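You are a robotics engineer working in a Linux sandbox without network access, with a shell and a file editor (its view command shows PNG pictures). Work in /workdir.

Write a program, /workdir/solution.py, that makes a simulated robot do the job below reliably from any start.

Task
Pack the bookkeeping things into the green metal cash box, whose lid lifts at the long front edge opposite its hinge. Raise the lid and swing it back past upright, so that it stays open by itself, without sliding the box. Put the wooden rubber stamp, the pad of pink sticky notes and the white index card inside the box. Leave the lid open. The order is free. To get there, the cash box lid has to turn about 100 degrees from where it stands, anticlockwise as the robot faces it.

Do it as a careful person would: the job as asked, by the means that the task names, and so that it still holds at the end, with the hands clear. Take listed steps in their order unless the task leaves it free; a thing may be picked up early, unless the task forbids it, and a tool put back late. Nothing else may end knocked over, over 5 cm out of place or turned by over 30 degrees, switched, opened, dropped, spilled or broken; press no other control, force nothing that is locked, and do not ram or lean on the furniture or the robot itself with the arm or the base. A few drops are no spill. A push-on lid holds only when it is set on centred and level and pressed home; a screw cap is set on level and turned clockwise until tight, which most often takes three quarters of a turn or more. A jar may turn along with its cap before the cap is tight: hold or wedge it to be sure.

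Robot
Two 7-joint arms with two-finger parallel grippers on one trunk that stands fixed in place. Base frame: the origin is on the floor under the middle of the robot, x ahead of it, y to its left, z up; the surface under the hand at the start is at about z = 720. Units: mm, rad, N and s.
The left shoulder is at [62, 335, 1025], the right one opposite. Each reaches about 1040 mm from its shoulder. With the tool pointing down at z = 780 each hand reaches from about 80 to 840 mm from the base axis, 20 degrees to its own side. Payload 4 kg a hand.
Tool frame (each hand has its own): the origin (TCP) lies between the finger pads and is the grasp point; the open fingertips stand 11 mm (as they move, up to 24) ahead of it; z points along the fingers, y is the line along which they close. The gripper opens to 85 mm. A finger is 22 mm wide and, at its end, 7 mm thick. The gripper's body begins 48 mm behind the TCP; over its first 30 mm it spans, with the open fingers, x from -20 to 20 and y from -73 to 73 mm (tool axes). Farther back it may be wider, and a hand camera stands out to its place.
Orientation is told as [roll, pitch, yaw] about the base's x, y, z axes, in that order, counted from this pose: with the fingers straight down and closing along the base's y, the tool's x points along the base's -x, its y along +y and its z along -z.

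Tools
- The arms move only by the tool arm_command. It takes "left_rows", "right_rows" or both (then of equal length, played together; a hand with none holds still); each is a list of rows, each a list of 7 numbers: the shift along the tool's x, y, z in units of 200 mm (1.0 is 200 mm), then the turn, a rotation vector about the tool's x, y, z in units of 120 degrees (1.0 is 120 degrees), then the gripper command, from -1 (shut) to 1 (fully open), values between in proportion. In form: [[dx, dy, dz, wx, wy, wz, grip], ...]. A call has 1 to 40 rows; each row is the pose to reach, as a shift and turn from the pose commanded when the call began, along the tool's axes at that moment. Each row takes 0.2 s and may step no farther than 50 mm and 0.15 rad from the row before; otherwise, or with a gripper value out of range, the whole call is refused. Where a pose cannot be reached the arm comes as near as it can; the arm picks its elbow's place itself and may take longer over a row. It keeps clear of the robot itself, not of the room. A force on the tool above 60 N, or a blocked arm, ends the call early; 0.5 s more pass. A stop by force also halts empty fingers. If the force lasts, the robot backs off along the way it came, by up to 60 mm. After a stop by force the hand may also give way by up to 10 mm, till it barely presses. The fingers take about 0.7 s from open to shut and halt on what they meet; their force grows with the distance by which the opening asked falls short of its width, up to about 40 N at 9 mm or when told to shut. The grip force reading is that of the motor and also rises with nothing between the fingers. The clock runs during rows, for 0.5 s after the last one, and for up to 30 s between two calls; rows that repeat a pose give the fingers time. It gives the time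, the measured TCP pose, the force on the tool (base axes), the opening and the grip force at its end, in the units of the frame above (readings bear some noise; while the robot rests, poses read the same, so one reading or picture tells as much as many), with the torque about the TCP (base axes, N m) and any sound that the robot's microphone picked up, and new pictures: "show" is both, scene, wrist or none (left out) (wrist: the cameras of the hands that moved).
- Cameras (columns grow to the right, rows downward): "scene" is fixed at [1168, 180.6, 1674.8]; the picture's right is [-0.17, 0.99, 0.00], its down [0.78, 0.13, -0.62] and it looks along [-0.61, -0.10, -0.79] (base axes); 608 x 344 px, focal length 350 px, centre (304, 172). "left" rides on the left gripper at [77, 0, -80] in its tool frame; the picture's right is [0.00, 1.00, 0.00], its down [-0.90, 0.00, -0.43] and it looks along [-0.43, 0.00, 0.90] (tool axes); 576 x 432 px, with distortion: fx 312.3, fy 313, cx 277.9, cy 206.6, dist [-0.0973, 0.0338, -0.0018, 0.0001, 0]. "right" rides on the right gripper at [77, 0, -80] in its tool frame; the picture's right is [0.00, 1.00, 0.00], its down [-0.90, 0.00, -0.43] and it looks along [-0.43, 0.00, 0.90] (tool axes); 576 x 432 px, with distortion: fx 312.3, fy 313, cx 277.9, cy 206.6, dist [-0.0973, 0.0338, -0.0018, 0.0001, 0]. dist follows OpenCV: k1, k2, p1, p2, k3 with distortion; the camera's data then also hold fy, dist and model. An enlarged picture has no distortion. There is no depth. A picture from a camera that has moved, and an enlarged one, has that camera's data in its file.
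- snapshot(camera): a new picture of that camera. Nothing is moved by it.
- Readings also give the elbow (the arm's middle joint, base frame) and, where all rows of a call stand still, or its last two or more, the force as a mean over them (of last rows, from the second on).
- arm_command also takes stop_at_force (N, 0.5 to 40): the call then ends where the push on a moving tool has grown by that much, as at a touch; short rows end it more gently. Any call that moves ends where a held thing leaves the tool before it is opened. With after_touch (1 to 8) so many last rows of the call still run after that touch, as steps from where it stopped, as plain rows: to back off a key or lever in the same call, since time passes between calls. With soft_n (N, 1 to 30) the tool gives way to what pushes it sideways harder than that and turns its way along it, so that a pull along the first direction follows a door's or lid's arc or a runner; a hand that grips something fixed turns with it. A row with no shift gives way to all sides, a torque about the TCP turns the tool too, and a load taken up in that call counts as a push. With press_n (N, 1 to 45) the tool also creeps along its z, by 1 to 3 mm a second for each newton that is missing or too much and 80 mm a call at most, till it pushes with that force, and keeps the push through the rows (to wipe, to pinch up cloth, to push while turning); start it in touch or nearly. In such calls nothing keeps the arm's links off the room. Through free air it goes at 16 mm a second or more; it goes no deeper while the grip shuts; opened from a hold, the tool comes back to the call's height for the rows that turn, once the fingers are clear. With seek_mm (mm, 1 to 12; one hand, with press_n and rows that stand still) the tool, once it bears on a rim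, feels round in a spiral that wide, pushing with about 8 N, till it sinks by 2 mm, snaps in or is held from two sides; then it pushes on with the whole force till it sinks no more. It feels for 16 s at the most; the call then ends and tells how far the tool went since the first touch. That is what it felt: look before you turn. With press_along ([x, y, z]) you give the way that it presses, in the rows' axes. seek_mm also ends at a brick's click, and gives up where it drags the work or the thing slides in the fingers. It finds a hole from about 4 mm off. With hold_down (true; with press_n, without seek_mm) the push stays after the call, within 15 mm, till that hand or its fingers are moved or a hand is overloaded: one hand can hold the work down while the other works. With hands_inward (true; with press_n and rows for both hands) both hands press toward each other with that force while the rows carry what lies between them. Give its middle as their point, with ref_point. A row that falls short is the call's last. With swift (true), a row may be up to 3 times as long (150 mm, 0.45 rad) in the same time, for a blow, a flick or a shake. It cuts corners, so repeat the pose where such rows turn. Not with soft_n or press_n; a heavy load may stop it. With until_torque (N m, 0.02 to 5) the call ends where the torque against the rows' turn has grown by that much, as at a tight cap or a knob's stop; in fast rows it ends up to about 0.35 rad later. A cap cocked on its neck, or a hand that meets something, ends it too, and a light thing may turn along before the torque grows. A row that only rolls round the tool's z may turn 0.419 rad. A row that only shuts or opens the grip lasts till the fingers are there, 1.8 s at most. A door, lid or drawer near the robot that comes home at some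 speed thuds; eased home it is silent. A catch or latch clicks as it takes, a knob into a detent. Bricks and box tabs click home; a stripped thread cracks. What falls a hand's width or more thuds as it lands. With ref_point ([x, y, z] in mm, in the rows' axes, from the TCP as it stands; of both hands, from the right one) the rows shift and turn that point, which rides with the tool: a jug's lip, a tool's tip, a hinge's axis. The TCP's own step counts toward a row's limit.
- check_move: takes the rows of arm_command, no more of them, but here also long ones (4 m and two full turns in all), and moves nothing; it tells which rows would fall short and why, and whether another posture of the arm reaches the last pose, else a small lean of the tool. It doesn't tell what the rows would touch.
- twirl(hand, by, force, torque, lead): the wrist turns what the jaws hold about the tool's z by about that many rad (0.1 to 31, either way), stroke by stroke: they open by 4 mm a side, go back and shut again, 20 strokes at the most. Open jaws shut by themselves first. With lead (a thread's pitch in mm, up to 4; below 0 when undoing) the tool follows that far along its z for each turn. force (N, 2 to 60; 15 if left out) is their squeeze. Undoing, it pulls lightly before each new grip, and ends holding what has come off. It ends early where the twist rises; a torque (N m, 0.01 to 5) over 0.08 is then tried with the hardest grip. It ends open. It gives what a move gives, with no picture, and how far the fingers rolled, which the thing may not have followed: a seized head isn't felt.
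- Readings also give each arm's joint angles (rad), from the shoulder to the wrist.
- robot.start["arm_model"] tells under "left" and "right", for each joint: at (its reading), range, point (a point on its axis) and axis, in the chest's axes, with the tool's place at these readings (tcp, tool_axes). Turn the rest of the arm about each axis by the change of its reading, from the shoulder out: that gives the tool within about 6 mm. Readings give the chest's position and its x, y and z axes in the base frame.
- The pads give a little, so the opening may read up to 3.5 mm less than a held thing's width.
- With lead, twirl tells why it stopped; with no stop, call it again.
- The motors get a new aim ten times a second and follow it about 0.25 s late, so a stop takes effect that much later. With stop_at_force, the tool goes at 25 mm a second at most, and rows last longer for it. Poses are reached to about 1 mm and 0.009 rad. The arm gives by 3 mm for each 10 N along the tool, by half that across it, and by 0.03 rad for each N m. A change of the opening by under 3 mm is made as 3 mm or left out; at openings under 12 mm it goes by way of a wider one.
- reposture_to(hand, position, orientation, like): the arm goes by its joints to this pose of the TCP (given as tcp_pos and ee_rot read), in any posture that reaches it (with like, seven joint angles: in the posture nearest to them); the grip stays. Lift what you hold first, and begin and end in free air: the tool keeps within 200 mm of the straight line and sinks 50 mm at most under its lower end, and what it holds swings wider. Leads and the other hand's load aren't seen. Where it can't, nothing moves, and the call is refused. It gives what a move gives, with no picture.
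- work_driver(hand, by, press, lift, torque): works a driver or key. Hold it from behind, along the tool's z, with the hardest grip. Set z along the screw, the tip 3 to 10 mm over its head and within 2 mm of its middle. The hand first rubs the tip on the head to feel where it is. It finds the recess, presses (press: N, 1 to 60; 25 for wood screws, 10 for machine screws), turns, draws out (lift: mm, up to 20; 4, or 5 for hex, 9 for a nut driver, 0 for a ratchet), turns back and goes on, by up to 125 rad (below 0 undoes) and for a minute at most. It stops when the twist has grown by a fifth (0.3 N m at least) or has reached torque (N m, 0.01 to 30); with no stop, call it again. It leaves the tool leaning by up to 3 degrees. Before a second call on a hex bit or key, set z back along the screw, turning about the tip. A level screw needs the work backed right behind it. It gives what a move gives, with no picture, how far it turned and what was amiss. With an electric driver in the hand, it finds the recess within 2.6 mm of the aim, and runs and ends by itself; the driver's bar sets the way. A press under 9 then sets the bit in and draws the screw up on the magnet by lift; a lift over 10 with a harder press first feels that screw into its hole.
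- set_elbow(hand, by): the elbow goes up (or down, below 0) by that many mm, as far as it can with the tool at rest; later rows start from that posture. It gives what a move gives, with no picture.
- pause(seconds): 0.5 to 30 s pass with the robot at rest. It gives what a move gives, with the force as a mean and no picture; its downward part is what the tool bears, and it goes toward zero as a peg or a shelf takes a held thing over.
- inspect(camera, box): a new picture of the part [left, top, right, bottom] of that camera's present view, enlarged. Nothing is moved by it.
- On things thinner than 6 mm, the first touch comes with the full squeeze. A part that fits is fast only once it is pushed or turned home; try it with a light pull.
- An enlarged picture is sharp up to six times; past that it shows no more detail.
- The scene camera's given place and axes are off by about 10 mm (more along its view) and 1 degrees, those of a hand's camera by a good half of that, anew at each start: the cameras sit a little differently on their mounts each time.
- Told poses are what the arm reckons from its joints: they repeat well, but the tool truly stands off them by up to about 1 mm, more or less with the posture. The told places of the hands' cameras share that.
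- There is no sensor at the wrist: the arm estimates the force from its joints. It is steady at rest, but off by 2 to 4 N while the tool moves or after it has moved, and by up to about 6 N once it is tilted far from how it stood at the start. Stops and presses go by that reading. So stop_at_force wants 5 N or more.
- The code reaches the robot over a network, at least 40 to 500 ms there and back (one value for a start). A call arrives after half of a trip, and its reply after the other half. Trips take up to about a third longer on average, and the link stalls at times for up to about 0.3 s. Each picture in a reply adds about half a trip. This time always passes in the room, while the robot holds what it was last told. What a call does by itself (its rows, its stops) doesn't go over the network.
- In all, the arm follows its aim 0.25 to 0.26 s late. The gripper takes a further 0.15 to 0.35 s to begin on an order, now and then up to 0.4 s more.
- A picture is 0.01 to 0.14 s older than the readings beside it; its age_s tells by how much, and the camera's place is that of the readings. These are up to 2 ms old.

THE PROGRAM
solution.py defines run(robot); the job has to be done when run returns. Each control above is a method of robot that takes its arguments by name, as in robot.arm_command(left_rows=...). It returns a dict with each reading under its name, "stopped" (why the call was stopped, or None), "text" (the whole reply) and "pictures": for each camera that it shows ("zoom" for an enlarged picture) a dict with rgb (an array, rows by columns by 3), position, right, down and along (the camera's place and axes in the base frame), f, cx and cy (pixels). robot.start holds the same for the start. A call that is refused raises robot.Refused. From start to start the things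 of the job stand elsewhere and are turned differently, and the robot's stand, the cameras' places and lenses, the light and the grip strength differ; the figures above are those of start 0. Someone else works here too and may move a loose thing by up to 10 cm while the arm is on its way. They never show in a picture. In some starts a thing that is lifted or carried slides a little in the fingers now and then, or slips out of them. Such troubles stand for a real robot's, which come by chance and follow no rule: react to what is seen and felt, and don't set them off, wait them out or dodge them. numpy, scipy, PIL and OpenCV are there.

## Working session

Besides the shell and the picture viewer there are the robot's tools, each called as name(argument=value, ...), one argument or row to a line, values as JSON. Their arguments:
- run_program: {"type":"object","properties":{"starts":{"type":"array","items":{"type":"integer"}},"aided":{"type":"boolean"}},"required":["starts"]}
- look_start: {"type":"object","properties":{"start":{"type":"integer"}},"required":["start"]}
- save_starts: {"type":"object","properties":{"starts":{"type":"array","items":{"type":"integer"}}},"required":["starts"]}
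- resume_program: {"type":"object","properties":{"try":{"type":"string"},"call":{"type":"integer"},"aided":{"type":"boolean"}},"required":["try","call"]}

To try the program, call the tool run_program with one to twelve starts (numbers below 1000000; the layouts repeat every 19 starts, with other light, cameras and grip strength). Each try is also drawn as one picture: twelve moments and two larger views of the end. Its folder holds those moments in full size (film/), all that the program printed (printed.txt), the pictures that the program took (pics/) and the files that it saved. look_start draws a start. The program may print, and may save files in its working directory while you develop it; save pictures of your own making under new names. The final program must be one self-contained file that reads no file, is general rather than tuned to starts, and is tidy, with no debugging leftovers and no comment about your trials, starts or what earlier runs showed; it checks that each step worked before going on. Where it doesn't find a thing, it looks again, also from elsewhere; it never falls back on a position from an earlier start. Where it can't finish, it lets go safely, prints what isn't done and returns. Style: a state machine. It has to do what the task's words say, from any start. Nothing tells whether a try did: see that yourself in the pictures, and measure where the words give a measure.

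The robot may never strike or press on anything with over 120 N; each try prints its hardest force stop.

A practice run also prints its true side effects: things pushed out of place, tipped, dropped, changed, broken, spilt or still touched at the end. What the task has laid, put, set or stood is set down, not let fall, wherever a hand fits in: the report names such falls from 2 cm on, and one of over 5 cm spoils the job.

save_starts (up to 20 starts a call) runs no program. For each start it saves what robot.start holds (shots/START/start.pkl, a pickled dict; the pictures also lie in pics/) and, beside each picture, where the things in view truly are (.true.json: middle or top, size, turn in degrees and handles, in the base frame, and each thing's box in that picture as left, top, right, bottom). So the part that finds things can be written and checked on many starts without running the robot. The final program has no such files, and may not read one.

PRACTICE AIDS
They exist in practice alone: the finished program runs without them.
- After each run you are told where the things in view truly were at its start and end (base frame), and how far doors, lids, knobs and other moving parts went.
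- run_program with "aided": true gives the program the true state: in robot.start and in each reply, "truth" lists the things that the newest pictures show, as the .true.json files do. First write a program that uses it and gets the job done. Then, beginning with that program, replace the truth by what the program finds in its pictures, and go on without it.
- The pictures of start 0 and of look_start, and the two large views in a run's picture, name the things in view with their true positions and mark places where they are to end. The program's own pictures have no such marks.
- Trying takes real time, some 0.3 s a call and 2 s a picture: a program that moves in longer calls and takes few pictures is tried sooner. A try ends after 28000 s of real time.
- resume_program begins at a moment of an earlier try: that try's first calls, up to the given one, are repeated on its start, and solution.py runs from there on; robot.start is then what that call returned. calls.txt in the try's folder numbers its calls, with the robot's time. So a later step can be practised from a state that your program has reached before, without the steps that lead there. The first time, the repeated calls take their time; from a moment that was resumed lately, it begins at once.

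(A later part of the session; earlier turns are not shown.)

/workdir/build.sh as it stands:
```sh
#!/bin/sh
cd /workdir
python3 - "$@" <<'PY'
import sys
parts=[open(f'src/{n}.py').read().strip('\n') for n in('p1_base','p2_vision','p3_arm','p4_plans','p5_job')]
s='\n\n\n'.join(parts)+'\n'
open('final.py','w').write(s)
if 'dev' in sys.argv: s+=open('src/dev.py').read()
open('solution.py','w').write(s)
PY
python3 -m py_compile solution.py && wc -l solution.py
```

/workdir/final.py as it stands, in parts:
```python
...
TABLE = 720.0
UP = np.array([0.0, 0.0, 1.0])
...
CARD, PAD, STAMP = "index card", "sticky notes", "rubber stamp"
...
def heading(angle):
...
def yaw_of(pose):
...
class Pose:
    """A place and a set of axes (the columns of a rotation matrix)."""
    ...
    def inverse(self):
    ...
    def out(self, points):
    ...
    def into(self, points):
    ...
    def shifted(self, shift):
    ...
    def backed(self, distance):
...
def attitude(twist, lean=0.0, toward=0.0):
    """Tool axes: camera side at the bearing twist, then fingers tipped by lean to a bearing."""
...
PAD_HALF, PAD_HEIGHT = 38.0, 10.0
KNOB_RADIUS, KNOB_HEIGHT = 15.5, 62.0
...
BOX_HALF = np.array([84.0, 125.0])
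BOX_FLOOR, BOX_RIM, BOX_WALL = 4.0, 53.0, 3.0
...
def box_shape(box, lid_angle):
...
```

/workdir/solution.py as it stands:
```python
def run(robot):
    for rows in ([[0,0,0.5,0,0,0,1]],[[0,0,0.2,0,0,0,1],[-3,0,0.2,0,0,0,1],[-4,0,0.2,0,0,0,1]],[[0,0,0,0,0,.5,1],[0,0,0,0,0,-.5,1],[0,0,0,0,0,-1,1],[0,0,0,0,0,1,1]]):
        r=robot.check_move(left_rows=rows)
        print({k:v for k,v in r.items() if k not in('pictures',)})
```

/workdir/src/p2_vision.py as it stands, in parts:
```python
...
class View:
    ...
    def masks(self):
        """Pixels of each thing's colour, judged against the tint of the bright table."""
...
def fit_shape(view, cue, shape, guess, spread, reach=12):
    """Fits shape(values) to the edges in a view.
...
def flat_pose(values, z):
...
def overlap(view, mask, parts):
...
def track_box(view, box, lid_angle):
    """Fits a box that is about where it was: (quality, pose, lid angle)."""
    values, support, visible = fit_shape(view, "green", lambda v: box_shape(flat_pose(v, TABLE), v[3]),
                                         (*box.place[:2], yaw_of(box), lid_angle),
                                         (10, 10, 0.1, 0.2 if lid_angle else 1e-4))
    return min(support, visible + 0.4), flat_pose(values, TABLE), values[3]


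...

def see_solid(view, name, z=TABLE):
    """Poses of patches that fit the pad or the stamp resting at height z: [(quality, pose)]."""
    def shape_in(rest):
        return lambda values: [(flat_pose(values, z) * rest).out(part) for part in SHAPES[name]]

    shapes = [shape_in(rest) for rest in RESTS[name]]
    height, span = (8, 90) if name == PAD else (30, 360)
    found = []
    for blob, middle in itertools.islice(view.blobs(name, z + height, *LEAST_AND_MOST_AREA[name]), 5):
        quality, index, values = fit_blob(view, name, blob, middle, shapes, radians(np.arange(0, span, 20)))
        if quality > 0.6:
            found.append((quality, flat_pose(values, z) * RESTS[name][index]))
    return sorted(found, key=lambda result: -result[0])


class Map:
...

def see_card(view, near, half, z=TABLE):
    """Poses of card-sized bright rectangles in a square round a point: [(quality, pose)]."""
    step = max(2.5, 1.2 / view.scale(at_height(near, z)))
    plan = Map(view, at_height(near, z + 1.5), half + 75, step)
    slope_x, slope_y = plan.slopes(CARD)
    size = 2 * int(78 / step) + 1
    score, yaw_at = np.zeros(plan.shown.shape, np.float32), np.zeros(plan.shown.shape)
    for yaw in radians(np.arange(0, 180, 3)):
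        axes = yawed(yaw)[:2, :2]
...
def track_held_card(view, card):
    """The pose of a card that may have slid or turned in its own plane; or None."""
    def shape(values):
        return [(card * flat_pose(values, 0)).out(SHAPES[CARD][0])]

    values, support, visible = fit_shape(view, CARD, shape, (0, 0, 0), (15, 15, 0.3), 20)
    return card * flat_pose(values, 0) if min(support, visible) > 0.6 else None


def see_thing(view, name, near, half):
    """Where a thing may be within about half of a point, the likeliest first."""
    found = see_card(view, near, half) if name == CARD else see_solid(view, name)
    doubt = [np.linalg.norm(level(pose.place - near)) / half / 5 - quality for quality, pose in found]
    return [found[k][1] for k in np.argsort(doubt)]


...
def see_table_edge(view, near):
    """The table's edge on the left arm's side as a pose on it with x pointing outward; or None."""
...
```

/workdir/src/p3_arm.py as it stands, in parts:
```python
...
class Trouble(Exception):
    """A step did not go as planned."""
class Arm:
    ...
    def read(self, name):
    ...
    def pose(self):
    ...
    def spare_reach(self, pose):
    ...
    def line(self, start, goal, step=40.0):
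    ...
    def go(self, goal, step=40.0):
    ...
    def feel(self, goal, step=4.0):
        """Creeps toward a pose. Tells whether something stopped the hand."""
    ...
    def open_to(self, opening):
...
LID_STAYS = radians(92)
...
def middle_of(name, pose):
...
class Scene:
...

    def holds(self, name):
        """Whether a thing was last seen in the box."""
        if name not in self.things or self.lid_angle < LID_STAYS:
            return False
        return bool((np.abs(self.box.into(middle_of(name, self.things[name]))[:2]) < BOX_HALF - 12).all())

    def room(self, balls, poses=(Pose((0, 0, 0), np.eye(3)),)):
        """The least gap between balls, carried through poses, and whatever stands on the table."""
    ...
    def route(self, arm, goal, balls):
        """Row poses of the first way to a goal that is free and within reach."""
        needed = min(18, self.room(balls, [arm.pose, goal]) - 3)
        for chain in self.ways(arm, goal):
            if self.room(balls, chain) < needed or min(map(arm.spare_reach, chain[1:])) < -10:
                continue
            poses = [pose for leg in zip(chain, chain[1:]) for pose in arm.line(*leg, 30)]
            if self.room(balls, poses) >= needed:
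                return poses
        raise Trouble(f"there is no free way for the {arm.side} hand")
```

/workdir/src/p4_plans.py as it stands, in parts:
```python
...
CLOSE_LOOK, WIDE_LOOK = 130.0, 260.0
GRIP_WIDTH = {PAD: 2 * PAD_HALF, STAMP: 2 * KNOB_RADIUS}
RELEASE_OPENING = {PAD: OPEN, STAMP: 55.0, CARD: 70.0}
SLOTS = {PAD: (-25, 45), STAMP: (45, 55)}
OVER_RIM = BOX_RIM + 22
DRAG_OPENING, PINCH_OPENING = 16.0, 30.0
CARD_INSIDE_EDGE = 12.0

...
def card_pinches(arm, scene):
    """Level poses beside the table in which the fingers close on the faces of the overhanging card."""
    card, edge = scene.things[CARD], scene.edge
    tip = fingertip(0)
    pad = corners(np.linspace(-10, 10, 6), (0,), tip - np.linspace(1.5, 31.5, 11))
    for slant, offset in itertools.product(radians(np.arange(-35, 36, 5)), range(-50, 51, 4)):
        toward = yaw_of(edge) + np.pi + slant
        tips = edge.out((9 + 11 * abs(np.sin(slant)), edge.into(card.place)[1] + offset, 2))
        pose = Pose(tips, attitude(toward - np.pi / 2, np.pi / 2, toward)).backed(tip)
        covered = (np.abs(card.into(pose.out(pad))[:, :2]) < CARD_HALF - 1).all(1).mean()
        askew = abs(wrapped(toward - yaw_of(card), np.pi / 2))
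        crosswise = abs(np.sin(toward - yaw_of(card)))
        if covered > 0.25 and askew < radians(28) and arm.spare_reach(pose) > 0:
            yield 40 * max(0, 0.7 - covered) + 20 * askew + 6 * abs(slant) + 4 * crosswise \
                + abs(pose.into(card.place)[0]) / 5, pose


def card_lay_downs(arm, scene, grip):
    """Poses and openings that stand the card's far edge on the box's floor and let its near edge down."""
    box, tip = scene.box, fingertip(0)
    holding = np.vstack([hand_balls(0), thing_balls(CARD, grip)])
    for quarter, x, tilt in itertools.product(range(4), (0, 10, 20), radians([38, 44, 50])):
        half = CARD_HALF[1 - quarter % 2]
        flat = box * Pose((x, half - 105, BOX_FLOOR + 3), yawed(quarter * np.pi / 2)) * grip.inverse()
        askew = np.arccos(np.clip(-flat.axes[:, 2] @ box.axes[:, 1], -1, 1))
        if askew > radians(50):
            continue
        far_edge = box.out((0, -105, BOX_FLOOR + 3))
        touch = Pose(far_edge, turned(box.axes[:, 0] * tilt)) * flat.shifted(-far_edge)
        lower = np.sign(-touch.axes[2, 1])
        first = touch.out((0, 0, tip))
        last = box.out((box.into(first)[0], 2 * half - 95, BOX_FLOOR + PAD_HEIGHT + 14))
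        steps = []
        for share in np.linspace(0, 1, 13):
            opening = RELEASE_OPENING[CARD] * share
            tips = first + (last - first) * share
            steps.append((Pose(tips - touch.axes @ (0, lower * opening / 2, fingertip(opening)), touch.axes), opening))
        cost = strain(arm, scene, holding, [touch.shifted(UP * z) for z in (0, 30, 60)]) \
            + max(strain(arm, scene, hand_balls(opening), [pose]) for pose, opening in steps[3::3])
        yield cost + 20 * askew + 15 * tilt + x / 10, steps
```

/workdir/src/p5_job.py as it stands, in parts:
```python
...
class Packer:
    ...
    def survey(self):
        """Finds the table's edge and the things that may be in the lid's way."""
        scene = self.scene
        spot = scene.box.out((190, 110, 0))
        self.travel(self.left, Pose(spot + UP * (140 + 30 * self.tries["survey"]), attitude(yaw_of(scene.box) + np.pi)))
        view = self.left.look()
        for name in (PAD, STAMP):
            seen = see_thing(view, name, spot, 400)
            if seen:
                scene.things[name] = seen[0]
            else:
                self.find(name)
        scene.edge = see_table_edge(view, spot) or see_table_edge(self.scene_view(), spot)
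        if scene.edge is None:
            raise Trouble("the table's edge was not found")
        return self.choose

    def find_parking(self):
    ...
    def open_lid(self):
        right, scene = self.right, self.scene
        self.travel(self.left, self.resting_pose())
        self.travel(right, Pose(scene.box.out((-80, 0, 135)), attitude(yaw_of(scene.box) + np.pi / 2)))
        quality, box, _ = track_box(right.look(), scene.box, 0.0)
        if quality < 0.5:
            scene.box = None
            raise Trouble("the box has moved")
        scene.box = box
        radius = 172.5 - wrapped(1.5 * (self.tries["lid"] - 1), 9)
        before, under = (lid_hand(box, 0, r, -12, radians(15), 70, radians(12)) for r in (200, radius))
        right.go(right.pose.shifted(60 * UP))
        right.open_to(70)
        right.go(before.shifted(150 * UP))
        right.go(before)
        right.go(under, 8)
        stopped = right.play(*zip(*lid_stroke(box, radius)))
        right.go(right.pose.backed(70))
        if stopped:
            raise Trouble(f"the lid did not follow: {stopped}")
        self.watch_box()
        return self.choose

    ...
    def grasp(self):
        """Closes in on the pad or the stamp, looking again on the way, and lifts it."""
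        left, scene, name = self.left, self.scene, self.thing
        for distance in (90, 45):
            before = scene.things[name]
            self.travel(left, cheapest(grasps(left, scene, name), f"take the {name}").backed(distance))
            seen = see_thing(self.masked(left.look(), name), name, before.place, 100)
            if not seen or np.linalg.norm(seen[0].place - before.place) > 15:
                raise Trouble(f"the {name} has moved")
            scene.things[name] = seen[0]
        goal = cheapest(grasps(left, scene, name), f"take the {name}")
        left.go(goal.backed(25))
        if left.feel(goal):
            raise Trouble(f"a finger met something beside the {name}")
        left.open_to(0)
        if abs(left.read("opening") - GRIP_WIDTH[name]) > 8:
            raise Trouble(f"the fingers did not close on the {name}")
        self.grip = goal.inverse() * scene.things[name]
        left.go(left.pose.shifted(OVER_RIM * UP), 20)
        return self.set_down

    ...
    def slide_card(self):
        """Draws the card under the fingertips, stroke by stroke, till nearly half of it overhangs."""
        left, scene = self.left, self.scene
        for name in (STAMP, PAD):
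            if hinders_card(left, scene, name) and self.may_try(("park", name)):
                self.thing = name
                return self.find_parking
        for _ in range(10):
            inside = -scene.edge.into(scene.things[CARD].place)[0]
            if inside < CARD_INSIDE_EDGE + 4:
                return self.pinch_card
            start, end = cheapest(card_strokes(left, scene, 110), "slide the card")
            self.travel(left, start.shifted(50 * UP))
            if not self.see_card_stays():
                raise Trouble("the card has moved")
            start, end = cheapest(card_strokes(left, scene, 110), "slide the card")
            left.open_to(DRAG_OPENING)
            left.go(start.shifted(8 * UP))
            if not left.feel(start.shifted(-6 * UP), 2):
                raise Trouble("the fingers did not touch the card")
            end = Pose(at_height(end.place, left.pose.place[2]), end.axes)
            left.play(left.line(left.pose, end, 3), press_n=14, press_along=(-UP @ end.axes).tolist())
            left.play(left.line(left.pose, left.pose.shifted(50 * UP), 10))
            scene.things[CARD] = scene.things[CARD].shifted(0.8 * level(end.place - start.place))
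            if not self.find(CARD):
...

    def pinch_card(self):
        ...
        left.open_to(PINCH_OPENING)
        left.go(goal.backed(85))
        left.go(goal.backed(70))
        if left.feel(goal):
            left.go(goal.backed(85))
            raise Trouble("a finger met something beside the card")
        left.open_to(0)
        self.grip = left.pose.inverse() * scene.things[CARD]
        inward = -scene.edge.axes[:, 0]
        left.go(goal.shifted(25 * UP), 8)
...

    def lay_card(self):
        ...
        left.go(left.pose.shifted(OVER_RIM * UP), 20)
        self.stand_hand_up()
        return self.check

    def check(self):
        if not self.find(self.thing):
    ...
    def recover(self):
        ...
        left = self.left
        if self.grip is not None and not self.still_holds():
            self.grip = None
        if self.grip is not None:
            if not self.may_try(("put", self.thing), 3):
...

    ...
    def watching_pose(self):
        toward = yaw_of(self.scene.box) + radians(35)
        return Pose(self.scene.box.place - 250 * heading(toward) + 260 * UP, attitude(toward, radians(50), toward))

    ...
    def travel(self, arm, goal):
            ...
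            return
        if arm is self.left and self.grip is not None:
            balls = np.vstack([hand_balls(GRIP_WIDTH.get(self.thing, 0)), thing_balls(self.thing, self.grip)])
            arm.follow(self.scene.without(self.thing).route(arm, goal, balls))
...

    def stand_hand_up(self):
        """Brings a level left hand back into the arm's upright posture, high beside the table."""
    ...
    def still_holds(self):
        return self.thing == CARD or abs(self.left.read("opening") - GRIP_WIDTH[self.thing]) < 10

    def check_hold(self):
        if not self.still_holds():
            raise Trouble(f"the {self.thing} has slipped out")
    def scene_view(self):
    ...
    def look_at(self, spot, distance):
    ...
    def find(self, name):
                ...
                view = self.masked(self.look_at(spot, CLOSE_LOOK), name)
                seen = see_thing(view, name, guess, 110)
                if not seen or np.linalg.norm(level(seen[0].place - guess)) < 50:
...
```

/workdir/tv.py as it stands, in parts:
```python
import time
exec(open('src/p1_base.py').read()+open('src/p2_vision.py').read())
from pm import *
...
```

```bash
cd /workdir && python3 lg.py 010 0 140 400 q | cut -c1-210 | sed -n 20,200p
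```

```text
 #152 arm_ l n=4 [860.9,302.7,819.2] F [-0.8,-0.1,-0.2] w 16.0 0.2 q [0.13,1.13,0.3,0.8,-0.34,0.83,0.14]
STATE locate card 
 #153 arm_ l n=6 [794.5,316.8,838.2] F [1.9,-1.2,2.2] w 85.3 0.1 q [0.15,0.93,0.29,1.18,-0.37,0.66,0.24]
 #154 snap left 
 see_card [(1,[848.6,315.6,720,90.7],1.0)]
 see_table_edge None
STATE slide_card card 
 #155 arm_ l n=3 [860.6,303.4,800.3] F [-0.6,-0.7,2] w 85.3 0.1 q [0.13,1.15,0.3,0.81,-0.36,0.8,0.17]
 #156 snap left 
 see_card [(0.94,[848.4,315.6,720,90.8],1.0)]
 #157 arm_ l n=3 [860.3,302.9,800] F [-0.3,-0.5,1.4] w 15.5 0.1 q [0.13,1.15,0.3,0.82,-0.37,0.79,0.17]
 #158 arm_ l n=2 [861.2,302.9,757.5] F [-0.2,1.3,0.3] w 15.5 0.0 q [0.13,1.21,0.29,0.82,-0.37,0.73,0.17]
 #159 arm_ l n=7 stop_at [860.8,302.6,749.2] F [0.3,-0.3,2] w 15.5 0.0 q [0.13,1.22,0.28,0.83,-0.37,0.71,0.17] stopped in row 7 (left hand): the force on the tool changed by as much as was asked; the commanded 
 #160 arm_ l n=37 press_n [791.2,376.9,748.3] F [6.2,-4.5,14.1] w 16.0 1.0 q [-0.02,1.05,0.13,1.25,-0.38,0.43,0.4]
 #161 arm_ l n=6 [785.1,381.5,784.2] F [0.2,0.1,-0.8] w 15.5 0.1 q [-0.01,0.99,0.17,1.24,-0.36,0.53,0.37]
 #162 arm_ l n=6 [733.1,375.3,838.4] F [0.2,-0.8,0.6] w 84.8 0.1 q [0.05,0.81,0.22,1.44,-0.35,0.51,0.29]
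 #163 snap left  T:card [774,391,721],92,0
 see_card [(1,[774.5,392,720,91.3],1.0)]
 see_table_edge [727.2 439.6 720 134.8]
 #164 arm_ l n=3 [795,380.4,799.3] F [-0.3,-0.8,0.5] w 84.8 0.1 q [-0.01,1.18,0.23,0.64,-0.23,1.19,0.07]
 #165 snap left 
 see_card [(0.96,[774.1,391.9,720,91.3],1.0)]
 #166 arm_ l n=3 [794.7,380,799] F [0.6,0.5,-0.8] w 16.4 0.2 q [-0.01,1.18,0.23,0.65,-0.23,1.19,0.07]
 #167 arm_ l n=2 [794.6,380.5,756] F [-0.2,-1,1.7] w 16.4 0.0 q [-0.01,1.23,0.22,0.68,-0.23,1.11,0.08]
 #168 arm_ l n=7 stop_at [795.7,379,747.9] F [0.7,0.3,5.7] w 16.4 0.4 q [0,1.24,0.22,0.69,-0.23,1.08,0.07]
TROUBLE slide_card the fingers did not touch the card
STATE recover card 
 #169 paus l n=0 [795.7,378.9,747.9] F [0.6,0.3,5.6] w 16.4 0.0 q [0,1.24,0.22,0.69,-0.23,1.08,0.07]
 #170 paus l n=0 [795.7,378.9,747.9] F [0.6,0.4,5.6] w 16.4 0.5 q [0,1.24,0.22,0.69,-0.23,1.08,0.07]
 #171 arm_ l n=3 [795.7,378.9,747.9] F [0.6,0.3,5.6] w 16.4 0.6 q [0,1.24,0.22,0.69,-0.23,1.08,0.07]
 #172 arm_ l n=4 [795.2,380,818.7] F [-0.3,1.1,0.4] w 16.4 0.1 q [-0,1.16,0.22,0.63,-0.21,1.22,0.06]
STATE locate card 
 #173 arm_ l n=6 [721.7,387.2,838.4] F [0,-0.4,1.4] w 85.3 0.1 q [0.06,0.79,0.26,1.49,-0.41,0.48,0.33]
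 #174 snap left  T:card [774,391,721],91,0
 see_card [(1,[774.5,392.1,720,91.2],1.0)]
 see_table_edge [727.2 439.8 720 134.8]
STATE slide_card card 
 #175 arm_ l n=3 [794.3,379,798.7] F [0.8,0,1.6] w 85.3 0.1 q [-0,1.18,0.24,0.66,-0.24,1.18,0.08]
 #176 snap left 
 see_card [(0.97,[774.4,391.9,720,91.3],1.0)]
 #177 arm_ l n=3 [794.2,380.5,798.8] F [0.1,-0.4,1] w 16.0 0.0 q [-0,1.18,0.24,0.66,-0.24,1.18,0.08]
 #178 arm_ l n=2 [794.2,378.6,756.7] F [-0.7,-0.5,-0.9] w 16.0 0.0 q [0,1.23,0.24,0.68,-0.24,1.11,0.08]
 #179 arm_ l n=8 stop_at [795.3,380.2,747.8] F [-0.7,-0.2,0.8] w 16.0 0.0 q [-0,1.25,0.23,0.67,-0.24,1.11,0.08] stopped in row 8 (left hand): the force on the tool changed by as much as was asked; the commanded
 #180 arm_ l n=19 press_n [762.1,414.4,747.3] F [3.9,-5.3,14.4] w 16.8 2.2 q [-0.05,1.14,0.2,0.93,-0.25,0.93,0.18]
 #181 arm_ l n=6 [755.9,419.4,783.3] F [-0.3,-0.8,-0.8] w 16.0 0.1 q [-0.05,1.09,0.21,0.93,-0.23,1,0.18]
 #182 arm_ l n=6 [690.9,416.3,839] F [-1.4,0,0.7] w 85.3 0.1 q [-0.04,0.74,0.16,1.59,-0.28,0.42,0.24]
 #183 snap left  T:card [737,427,721],92,0
 see_card [(1,[736.9,428.1,720,92.1],1.0)]
 see_table_edge [726.1 439 720 134.8]
STATE pinch_card card 
 #184 arm_ l n=4 [679.3,525.7,942.4] F [-0.2,-1.2,0.9] w 85.3 0.1 q [-0.28,0.62,0.12,1.41,-0.26,0.72,0.39]
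 #185 repo l n=0 [679.8,526.1,942.1] F [1.1,-1.4,0.4] w 85.3 0.0 q [-0.64,1.33,0.4,0.91,1.4,-1.98,0.66]
 #186 arm_ l n=3 [679.5,526.4,942] F [1.1,-1.3,0.4] w 30.0 0.0 q [-0.64,1.33,0.4,0.91,1.4,-1.98,0.66]
 #187 arm_ l n=6 [667.6,546.7,722] F [2.8,-2.2,2.5] w 30.0 0.2 q [-0.8,1.9,0.2,0.24,1.53,-1.85,0.58]
 #188 arm_ l n=1 [674.9,535.6,722.1] F [2.2,-0.1,1.3] w 30.0 0.0 q [-0.77,1.87,0.19,0.3,1.53,-1.84,0.62]
 #189 arm_ l n=18 stop_at [709.2,472.8,722.2] F [0.3,0.1,1.2] w 30.0 0.1 q [-0.65,1.79,0.18,0.52,1.5,-1.75,0.75]
 #190 arm_ l n=3 [708.9,472.8,721.9] F [2.4,0.6,0.6] w 2.4 33.4 q [-0.65,1.78,0.18,0.52,1.51,-1.75,0.74]
 #191 arm_ l n=4 [709,474,747] F [2.4,-0.6,-0.1] w 2.4 33.5 q [-0.65,1.72,0.18,0.6,1.51,-1.77,0.76]
 #192 arm_ l n=7 [751.1,432.2,871.8] F [1.8,-0.4,-0.6] w 2.4 34.0 q [-0.43,1.21,0.34,0.99,1.68,-1.53,0.61]
STATE lay_card card 
 #193 snap right  T:card [777,391,850],90,25
 track_box (0.56,[548.1,-191.7,720,48 ],0.0)
 track_box (0.65,[529.5,-179.9,720,46.3],107.7)
 #194 arm_ l n=36 [455.8,127.1,916.6] F [0.1,-1,0.6] w 2.4 34.6 q [-0.64,1.01,-1.52,2.53,2.29,0.93,0.02]
TROUBLE lay_card the left arm fell short
STATE recover card 
 #195 paus l n=0 [455.7,127.1,916.4] F [0.6,-1.1,0.9] w 2.4 34.1 q [-0.64,1.01,-1.52,2.53,2.3,0.94,0.02]
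 #196 paus l n=0 [455.7,127.1,916.4] F [0.6,-0.9,0.8] w 2.4 33.8 q [-0.64,1.01,-1.52,2.53,2.3,0.94,0.02]
 #197 arm_ l n=3 [455.3,126.8,957.5] F [0.5,0.1,0.5] w 2.4 34.0 q [-0.75,0.87,-1.63,2.47,2.12,0.78,0.1]
STATE lay_card card 
 #198 snap right  T:card [488,102,923],105,40
 track_box (0.57,[547.4,-192.1,720,48.1],-0.0)
 track_box (0.66,[529.4,-179.9,720,46.4],107.8)
 #199 arm_ l n=22 [539.9,-224.3,886.7] F [-0.3,1.6,1.5] w 2.4 34.0 q [0.74,1.12,-0.9,1.22,1.72,1.33,0.19]
 #200 snap right  T:card [580,-226,850],136,50
 track_held_card [-6.5 -1.2 0 -1.1]
 #201 arm_ l n=1 [540.5,-217,892.4] F [1.4,0.5,1.6] w 2.4 33.4 q [0.74,1.12,-0.91,1.23,1.72,1.36,0.2]
 #202 arm_ l n=16 stop_at [541.7,-215.3,814.9] F [0.5,0.3,1.8] w 2.4 33.9 q [0.75,1.23,-0.85,1.25,1.8,1.3,0.08]
 #203 arm_ l n=13 [509.1,-181.2,782.2] F [-0.8,1.5,2.2] w 70.0 0.0 q [0.73,1.23,-0.84,1.45,1.87,1.32,-0.12]
 #204 arm_ l n=4 [490.3,-180.7,810.1] F [0.7,1.2,2.1] w 70.0 0.1 q [0.74,1.17,-0.86,1.49,1.82,1.35,-0.12]
 #205 arm_ l n=4 [490.9,-180.7,885.2] F [2.3,0.2,1] w 70.0 0.1 q [0.72,1.05,-0.92,1.47,1.72,1.39,0]
 #206 arm_ l n=19 [500.7,264.2,1004.9] F [-1.2,0.4,2.5] w 84.8 0.1 q [-1.03,0.31,-1.51,2.35,1.76,0.53,0.24]
 #207 arm_ l n=1 [501.6,265.2,1004.8] F [-1.2,1,3.2] w 84.8 0.1 q [-1.03,0.31,-1.51,2.35,1.76,0.53,0.24]
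 #208 repo l n=0 [501.8,264.7,1005] F [-1,-1.9,1.7] w 84.8 0.2 q [0.63,0.41,0.7,1.57,-0.27,1.26,1.68]
STATE check card 
 #209 arm_ l n=22 [545.1,-178.1,837.7] F [0.6,-1.2,0.1] w 84.8 0.0 q [1.11,0.92,0.61,1.33,-0.79,0.69,0.55]
 #210 arm_ l n=1 [547.3,-179,839.3] F [0.3,-0.5,-0.1] w 84.8 0.1 q [1.11,0.92,0.61,1.33,-0.8,0.69,0.55]
 #211 snap left  T:card [562,-203,732],139,7
 see_card [(0.66,[564,-201.8,720,137.7],1.0),(0.64,[560.8,-232.6,720,47.1],1.0),(0.64,[588.7,-189.8,720,135.7],1.0)]
STATE locate stamp 
 #212 arm_ l n=26 [672.9,159.9,880] F [-0.1,1.2,0.7] w 84.8 0.0 q [0.69,0.75,0.7,1.58,-0.84,0.65,0.66]
 #213 snap left 
 see_solid stamp [(0.95,[726.1,149.2,720,139.5],1.0)]
STATE grasp stamp 
 #214 arm_ l n=4 [725.9,149.8,877.9] F [-1.2,-1.6,1.5] w 84.8 0.0 q [0.4,1.13,0.58,0.56,-0.52,1.53,0.29]
 #215 snap left 
 see_solid stamp [(0.97,[726.9,149.5,720,137.6],1.0)]
 #216 arm_ l n=2 [726.3,149.5,832.5] F [0.5,0.2,-0.2] w 84.8 0.1 q [0.41,1.17,0.56,0.63,-0.52,1.44,0.3]
 #217 snap left 
 see_solid stamp [(0.97,[726.6,149.4,720,137.8],1.0)]
 #218 arm_ l n=1 [727.2,148,813.2] F [0.6,-0.8,-0.7] w 84.8 0.0 q [0.42,1.18,0.56,0.66,-0.52,1.38,0.32]
 #219 arm_ l n=1 [726.9,149.8,812.7] F [-0.3,-0.8,0.1] w 84.8 0.1 q [0.42,1.18,0.56,0.67,-0.52,1.38,0.31]
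 #220 arm_ l n=7 stop_at [725.8,149.3,788.2] F [-1.1,-0.6,1] w 84.8 0.0 q [0.42,1.2,0.55,0.7,-0.52,1.33,0.33]
 #221 arm_ l n=3 [725.8,149.3,788.5] F [-1.1,-0.3,1.4] w 31.2 39.7 q [0.42,1.2,0.55,0.7,-0.52,1.33,0.33]
 #222 arm_ l n=4 [726,150.1,864.1] F [0.1,-1.2,-0.8] w 31.2 39.9 q [0.4,1.13,0.54,0.59,-0.49,1.49,0.3]
STATE set_down stamp 
 #223 snap right  T:stamp [726,150,834],-41,0
 track_box (0.6,[547.5,-192.3,720,48.1],-0.0)
 track_box (0.67,[529.5,-179.8,720,46.4],107.6)
 #224 arm_ l n=27 [500,-105,866.4] F [-0.6,-1,-1.3] w 30.8 40.1 q [0.77,0.89,-0.02,1.05,0.01,1.21,1.98]
 #225 arm_ l n=1 [498.9,-103.9,866.8] F [-0.1,0.3,-1.1] w 31.2 39.7 q [0.78,0.88,-0.01,1.07,0.02,1.19,1.97]
 #226 arm_ l n=13 stop_at [498.4,-104,804] F [-0.3,-0.2,-0.3] w 31.2 39.4 q [0.78,0.95,-0,1.14,0,1.05,1.98]
 #227 arm_ l n=10 stop_at [499.3,-104.9,791.8] F [-1.3,0.4,3.2] w 30.8 39.4 q [0.78,0.97,-0.01,1.13,0,1.04,1.98] stopped in row 10 (left hand): the force on the tool changed by as much as was asked; the command
 #228 arm_ l n=3 [499,-104.2,791.7] F [-1,-0.5,1.4] w 55.2 0.1 q [0.77,0.97,-0.01,1.13,0,1.04,1.98]
 #229 arm_ l n=4 [498.7,-104.3,867.3] F [-0.7,-2.2,0.2] w 55.2 0.2 q [0.77,0.88,-0.02,1.06,0.02,1.2,1.97]
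STATE check stamp 
 #230 arm_ l n=20 [461.9,-65.7,878.9] F [-0.7,-0.4,-0.8] w 85.3 0.0 q [1.04,0.56,0.39,1.83,-0.57,0.42,0.52]
 #231 snap left  T:stamp [499,-104,763],-171,0
 see_solid stamp [(0.66,[499.5,-104.1,720,14 ],1.0)]
STATE review stamp 
 #232 arm_ l n=3 [467.2,-135.3,837.4] F [0.8,0.9,1.4] w 85.3 0.0 q [1.06,0.72,0.34,1.67,-0.58,0.42,0.5]
 #233 arm_ l n=1 [467.1,-133.8,839.7] F [0.1,0.4,-0.1] w 85.3 0.0 q [1.06,0.71,0.33,1.68,-0.58,0.4,0.5]
 #234 snap left 
 see_solid pad []
 see_colour_in_box pad [490.2 -170.2 720 47.1]
 #235 arm_ l n=3 [528,-162.5,838.7] F [-0.5,0.6,1.1] w 85.3 0.1 q [1.02,0.83,0.39,1.42,-0.55,0.56,0.42]
 #236 snap left 
 see_card [(0.7,[582.4,-181.8,720,138.3],1.0),(0.63,[564.4,-202.2,720,137.6],1.0)]
 #237 arm_ l n=5 [462.6,-67,878.3] F [-0.7,-1.8,-1.2] w 85.3 0.0 q [1.01,0.56,0.35,1.83,-0.54,0.4,0.5]
 #238 snap left 
 see_solid stamp [(0.68,[498.9,-103.9,720,14.4],1.0)]
 #239 arm_ l n=18 [501.4,265.3,1005.8] F [-1.1,-1.1,-0.2] w 85.3 0.0 q [0.5,0.38,0.5,1.56,-0.18,1.24,1.6]
 #240 snap right 
 track_box (0.71,[545.9,-194.9,720,46.2],-0.0)
 track_box (0.66,[529.5,-179.8,720,46.3],107.5)
STATE find_parking stamp 
 #241 arm_ l n=10 [359.5,40.2,902.7] F [1,-1,1.8] w 85.3 0.0 q [1.1,0.24,0.42,2.25,-0.46,0.28,0.49]
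 #242 arm_ l n=1 [360.8,39.6,903.6] F [-0.1,-0.1,0.3] w 85.3 0.0 q [1.1,0.24,0.41,2.26,-0.47,0.26,0.49]
 #243 snap left 
STATE locate stamp 
 #244 arm_ l n=5 [461.2,-67.1,878.6] F [0,-0.6,-0.1] w 85.3 0.0 q [1.04,0.56,0.38,1.83,-0.55,0.42,0.5]
 #245 snap left 
 see_solid stamp []
 see_colour_in_box stamp None
 #246 snap scene 
 see_solid stamp []
 #247 arm_ l n=4 [424,-27.9,957.3] F [0,-1.6,1.2] w 85.3 0.1 q [1.17,0.33,0.52,1.9,-0.38,0.56,0.36]
 #248 snap left 
 see_solid stamp [(0.93,[499.6,-104.2,720,10.5],1.0)]
 #249 arm_ l n=4 [462.1,-67.5,877.9] F [0.9,0.3,-0.6] w 85.3 0.1 q [1.05,0.56,0.4,1.83,-0.56,0.42,0.51]
 #250 snap left 
 see_solid stamp []
 see_colour_in_box stamp None
 #251 arm_ l n=7 [430.2,115,958.3] F [0.7,0.9,0.1] w 85.3 0.1 q [1.09,0.15,0.66,2.13,-0.29,0.48,0.32]
 #252 snap left 
 see_solid stamp [(0.79,[500.1,-107,720,11.3],1.0)]
 #253 arm_ l n=7 [463.4,-69.8,878.4] F [0.4,-0.1,-2] w 85.3 0.0 q [1.05,0.57,0.41,1.82,-0.58,0.43,0.52]
 #254 snap left 
 see_solid stamp []
 see_colour_in_box stamp None
 #255 arm_ l n=11 [598.1,188.2,958.5] F [0.5,0.9,1.4] w 85.3 0.0 q [0.7,0.45,0.64,1.76,-0.53,0.65,0.48]
 #256 snap left  T:lid [618,-86,854],105,None T:pad [502,-173,729],136,0 T:card [562,-202,732],139,7 T:box [527,-179,746],-44,0
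 see_solid stamp []
 see_colour_in_box stamp None
 #257 arm_ l n=6 [694.2,322.1,957.6] F [-1.2,1.6,0.4] w 85.3 0.0 q [0.42,0.63,0.69,1.48,-0.61,0.79,0.46]
 #258 snap left 
 see_solid stamp []
 see_colour_in_box stamp None
 #259 arm_ l n=12 [630,-5.3,958.1] F [0.4,2,1.6] w 85.3 0.1 q [0.86,0.67,0.59,1.37,-0.53,0.82,0.38]
 #260 snap left 
 see_solid stamp []
 see_colour_in_box stamp None
 #261 arm_ l n=8 [777.7,145.6,956.8] F [0.5,0.4,-0.8] w 85.3 0.1 q [0.5,0.87,0.62,0.99,-0.61,1.01,0.33]
 #262 snap left 
 see_solid stamp []
 see_colour_in_box stamp None
 #263 arm_ l n=15 [348.4,17.9,956.3] F [0.8,-1,-1.3] w 85.3 0.0 q [1.28,0.14,0.53,2.15,-0.22,0.46,0.23]
 #264 snap left 
 see_solid stamp [(0.84,[500.7,-105.3,720,10.7],1.0)]
 #265 arm_ l n=6 [464.7,-66.8,878.3] F [1.8,1,-0.3] w 85.3 0.1 q [1.03,0.56,0.38,1.82,-0.52,0.42,0.48]
 #266 arm_ l n=1 [462.4,-68.6,878.9] F [1,0.7,0.4] w 85.3 0.0 q [1.03,0.56,0.36,1.83,-0.53,0.41,0.49]
```

```bash
cd /workdir && python3 - <<'EOF'
import re
def sub(f,a,b,n=1):
    s=open(f).read(); assert s.count(a)>=1,(f,a); open(f,'w').write(s.replace(a,b) if n==0 else s.replace(a,b,n))
V,A,P,J='src/p2_vision.py','src/p3_arm.py','src/p4_plans.py','src/p5_job.py'
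sub(V,'''    values, support, visible = fit_shape(view, "green", lambda v: box_shape(flat_pose(v, TABLE), v[3]),
                                         (*box.place[:2], yaw_of(box), lid_angle),
                                         (10, 10, 0.1, 0.2 if lid_angle else 1e-4))
    return min(support, visible + 0.4), flat_pose(values, TABLE), values[3]
''','''    def shape(values):
        return box_shape(flat_pose(values, TABLE), values[3])

    values, support, _ = fit_shape(view, "green", shape, (*box.place[:2], yaw_of(box), lid_angle),
                                   (10, 10, 0.1, 0.2 if lid_angle else 1e-4))
    return min(support + 0.2, overlap(view, view.masks["green"], shape(values))), flat_pose(values, TABLE), values[3]
''')
sub(V,'''def see_thing(view, name, near, half):
    """Where a thing may be within about half of a point, the likeliest first."""
    found = see_card(view, near, half) if name == CARD else see_solid(view, name)
''','''def see_thing(view, name, near, half, z=TABLE):
    """Where a thing that rests at height z may be within about half of a point, the likeliest first."""
    found = see_card(view, near, half, z) if name == CARD else see_solid(view, name, z)
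''')
sub(V,'def see_solid(view, name, z=TABLE):','def see_solid(view, name, z):')
sub(V,'def see_card(view, near, half, z=TABLE):','def see_card(view, near, half, z):')
sub(A,'''    def holds(self, name):
        """Whether a thing was last seen in the box."""
        if name not in self.things or self.lid_angle < LID_STAYS:
            return False
        return bool((np.abs(self.box.into(middle_of(name, self.things[name]))[:2]) < BOX_HALF - 12).all())
''','''    def in_box(self, point):
        return self.lid_angle > LID_STAYS and bool((np.abs(self.box.into(point)[:2]) < BOX_HALF - 12).all())

    def ground(self, point):
        """The height at which things rest at a place."""
        return TABLE + BOX_FLOOR * self.in_box(point)

    def holds(self, name):
        """Whether a thing was last seen in the box."""
        return name in self.things and self.in_box(middle_of(name, self.things[name]))
''')
sub(A,'''            if self.room(balls, chain) < needed or min(map(arm.spare_reach, chain[1:])) < -10:
                continue
            poses = [pose for leg in zip(chain, chain[1:]) for pose in arm.line(*leg, 30)]
            if self.room(balls, poses) >= needed:
                return poses
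''','''            if fits(chain):
                poses = [pose for leg in zip(chain, chain[1:]) for pose in arm.line(*leg, 30)]
                if fits(poses):
                    return poses
''')
sub(A,'''        needed = min(18, self.room(balls, [arm.pose, goal]) - 3)
''','''        def fits(poses):
            return min(map(arm.spare_reach, poses)) >= least_reach and self.room(balls, poses) >= least_room

        least_room = min(18, self.room(balls, [arm.pose, goal]) - 3)
        least_reach = min(0, arm.spare_reach(arm.pose), arm.spare_reach(goal)) - 8
''')
sub(P,'SLOTS = {PAD: (-25, 45), STAMP: (45, 55)}','SLOTS = {PAD: (-12, 65), STAMP: (48, 55)}')
sub(P,'''        if covered > 0.25 and askew < radians(28) and arm.spare_reach(pose) > 0:
            yield 40 * max(0, 0.7 - covered) + 20 * askew + 6 * abs(slant) + 4 * crosswise \\
                + abs(pose.into(card.place)[0]) / 5, pose
''','''        reach = min(arm.spare_reach(pose.backed(distance)) for distance in (0, PINCH_RUN))
        if covered > 0.25 and askew < radians(28) and reach > 0:
            yield 40 * max(0, 0.7 - covered) + 20 * askew + 6 * abs(slant) + 4 * crosswise \\
                + abs(pose.into(card.place)[0]) / 5 + max(0, 80 - reach) / 10, pose
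''')
sub(P,'CARD_INSIDE_EDGE = 12.0','CARD_INSIDE_EDGE, PINCH_RUN = 12.0, 80.0')
sub(P,'for quarter, x, tilt in itertools.product(range(4), (0, 10, 20), radians([38, 44, 50])):','for quarter, x, tilt, rest in itertools.product(range(4), (0, 10, 20), radians([38, 44, 50]), (14, 24)):')
sub(P,'BOX_FLOOR + PAD_HEIGHT + 14))','BOX_FLOOR + rest))')
sub(P,'yield cost + 20 * askew + 15 * tilt + x / 10, steps','yield cost + 20 * askew + 15 * tilt + x / 10 + rest / 2, steps')
sub(J,'''        scene.edge = see_table_edge(view, spot) or see_table_edge(self.scene_view(), spot)
        if scene.edge is None:
            raise Trouble("the table's edge was not found")
        return self.choose
''','''        rough = see_table_edge(view, spot) or see_table_edge(self.scene_view(), spot)
        if rough is not None:
            spot = rough.out((0, -150, 0))
            scene.edge = see_table_edge(self.look_at(spot, WIDE_LOOK), spot)
        if scene.edge is None:
            raise Trouble("the table's edge was not found")
        return self.choose
''')
sub(J,'''        if quality < 0.5:
            scene.box = None''','''        if quality < 0.75:
            scene.box = None''')
sub(J,'left.feel(start.shifted(-6 * UP), 2)','left.feel(start.shifted(-16 * UP), 2)')
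sub(J,'''        left.go(goal.backed(85))
        left.go(goal.backed(70))
        if left.feel(goal):
            left.go(goal.backed(85))
            raise Trouble("a finger met something beside the card")
        left.open_to(0)
        self.grip = left.pose.inverse() * scene.things[CARD]
''','''        left.go(goal.backed(PINCH_RUN))
        if left.feel(goal):
            left.go(goal.backed(PINCH_RUN))
            raise Trouble("a finger met something beside the card")
        left.open_to(0)
        if not self.still_holds():
            left.open_to(PINCH_OPENING)
            left.go(goal.backed(PINCH_RUN))
            raise Trouble("the fingers did not close on the card")
        self.grip = left.pose.inverse() * scene.things[CARD]
''')
sub(J,'''        if self.grip is not None and not self.still_holds():
            self.grip = None
''','''        slipped = self.grip is not None and not self.still_holds()
        if slipped:
            self.scene.things[self.thing] = flat_pose((*(left.pose * self.grip).place[:2], 0), TABLE)
            self.grip = None
''')
sub(J,'''        self.stand_hand_up()
        return self.choose

    def put_back''','''        self.stand_hand_up()
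        return self.check if slipped else self.choose

    def put_back''')
sub(J,'''        return Pose(self.scene.box.place - 250 * heading(toward) + 260 * UP, attitude(toward, radians(50), toward))''',
'''        return Pose(self.scene.box.place - 280 * heading(toward) + 250 * UP, attitude(toward, radians(68), toward))''')
sub(J,'''        return self.thing == CARD or abs(self.left.read("opening") - GRIP_WIDTH[self.thing]) < 10''',
'''        opening = self.left.read("opening")
        return opening > 1 and abs(opening - GRIP_WIDTH[self.thing]) < 8''')
sub(P,'GRIP_WIDTH = {PAD: 2 * PAD_HALF, STAMP: 2 * KNOB_RADIUS}','GRIP_WIDTH = {PAD: 2 * PAD_HALF, STAMP: 2 * KNOB_RADIUS, CARD: 2.0}')
sub(J,'GRIP_WIDTH.get(self.thing, 0)','GRIP_WIDTH[self.thing]')
sub(J,'''        if abs(left.read("opening") - GRIP_WIDTH[name]) > 8:''','''        if not self.still_holds():''')
sub(J,'''        if quality < 0.5:
            box, lid_angle = see_box''','''        if quality < 0.65:
            box, lid_angle = see_box''')
sub(J,'seen = see_thing(view, name, guess, 110)','seen = see_thing(view, name, guess, 110, scene.ground(guess))')
EOF
./build.sh dev
```

```text
1481 solution.py
```

run_program(
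  starts=[0,1,2],
  aided=true,
)

```text
start 0: the program ran to its end; ended at 283 s after 155 calls; force stops 0; side effects: none; picture: runs/012_start0/film.png
truly, at the start (base frame, mm): cash box lid middle [518.0, -189.0, 796.0], turned to -0.0 degrees (shut 0.0, open 105.0); rubber stamp middle [726.0, 149.0, 759.0], turned -41.0 degrees; sticky notes middle [483.0, 151.0, 725.0], turned -131.0 degrees; index card middle [846.0, 315.0, 721.0], turned 91.0 degrees; cash box middle [520.0, -187.0, 746.0], turned -45.0 degrees
truly, at the end (base frame, mm): cash box lid middle [612.0, -96.0, 854.0], turned to 105.0 degrees (shut 0.0, open 105.0); rubber stamp middle [494.0, -110.0, 763.0], turned 176.0 degrees; cash box top [520.0, -187.0, 724.0], turned -45.0 degrees; sticky notes middle [493.0, -183.0, 729.0], turned 135.0 degrees; index card middle [575.0, -236.0, 725.0], turned 41.0 degrees; cash box middle [520.0, -187.0, 746.0], turned -45.0 degrees
truly, parts that move: cash box lid turns from 0 (shut) to 105 (open) degrees: -0 at the start, -0 to 105 on the way, 105 at the end
set_down: the left arm stopped: stopped in row 7 (left hand): the held thing left the tool; the commanded pose is now the measured one
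grasp: the left arm stopped: stopped in row 4 (left hand): the held thing left the tool; the commanded pose is now the measured one
The lid is open and all three things are in the box.

start 1: the program ran to its end; ended at 275 s after 124 calls; force stops 0; side effects: none; picture: runs/012_start1/film.png
truly, at the start (base frame, mm): cash box lid middle [483.0, -224.0, 796.0], turned to -0.0 degrees (shut 0.0, open 105.0); rubber stamp middle [594.0, -33.0, 759.0], turned -6.0 degrees; sticky notes middle [491.0, 153.0, 725.0], turned 39.0 degrees; index card middle [636.0, 152.0, 721.0], turned -52.0 degrees; cash box middle [484.0, -223.0, 746.0], turned -45.0 degrees
truly, at the end (base frame, mm): cash box lid middle [576.0, -131.0, 854.0], turned to 105.0 degrees (shut 0.0, open 105.0); rubber stamp middle [459.0, -142.0, 763.0], turned -180.0 degrees; cash box top [484.0, -223.0, 724.0], turned -45.0 degrees; sticky notes middle [457.0, -215.0, 729.0], turned -45.0 degrees; index card middle [513.0, -249.0, 732.0], turned -45.0 degrees; cash box middle [484.0, -223.0, 746.0], turned -45.0 degrees
truly, parts that move: cash box lid turns from 0 (shut) to 105 (open) degrees: -0 at the start, -0 to 105 on the way, 105 at the end
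grasp: the sticky notes has moved
The lid is open and all three things are in the box.

start 2: the program ran to its end; ended at 153 s after 82 calls; force stops 0; side effects: none; picture: runs/012_start2/film.png
truly, at the start (base frame, mm): cash box lid middle [518.0, -260.0, 796.0], turned to -0.0 degrees (shut 0.0, open 105.0); rubber stamp middle [572.0, -101.0, 759.0], turned -137.0 degrees; sticky notes middle [572.0, 150.0, 725.0], turned -73.0 degrees; index card middle [712.0, 271.0, 721.0], turned -43.0 degrees; cash box middle [520.0, -258.0, 746.0], turned -45.0 degrees
truly, at the end (base frame, mm): cash box lid middle [518.0, -260.0, 796.0], turned to -0.0 degrees (shut 0.0, open 105.0); rubber stamp middle [371.0, -97.0, 759.0], turned -136.0 degrees; sticky notes middle [572.0, 150.0, 725.0], turned -73.0 degrees; index card middle [712.0, 271.0, 721.0], turned -43.0 degrees; cash box middle [520.0, -258.0, 746.0], turned -45.0 degrees
truly, parts that move: cash box lid turns from 0 (shut) to 105 (open) degrees: -0 at the start, -0 to -0 on the way, -0 at the end
open_lid: the box has moved
open_lid: the box has moved
open_lid: the box has moved
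open_lid: the box has moved
open_lid: the box has moved
open_lid: the box has moved
Not done: the lid is not open; the sticky notes was not seen in the box; the index card was not seen in the box; the rubber stamp was not seen in the box
```

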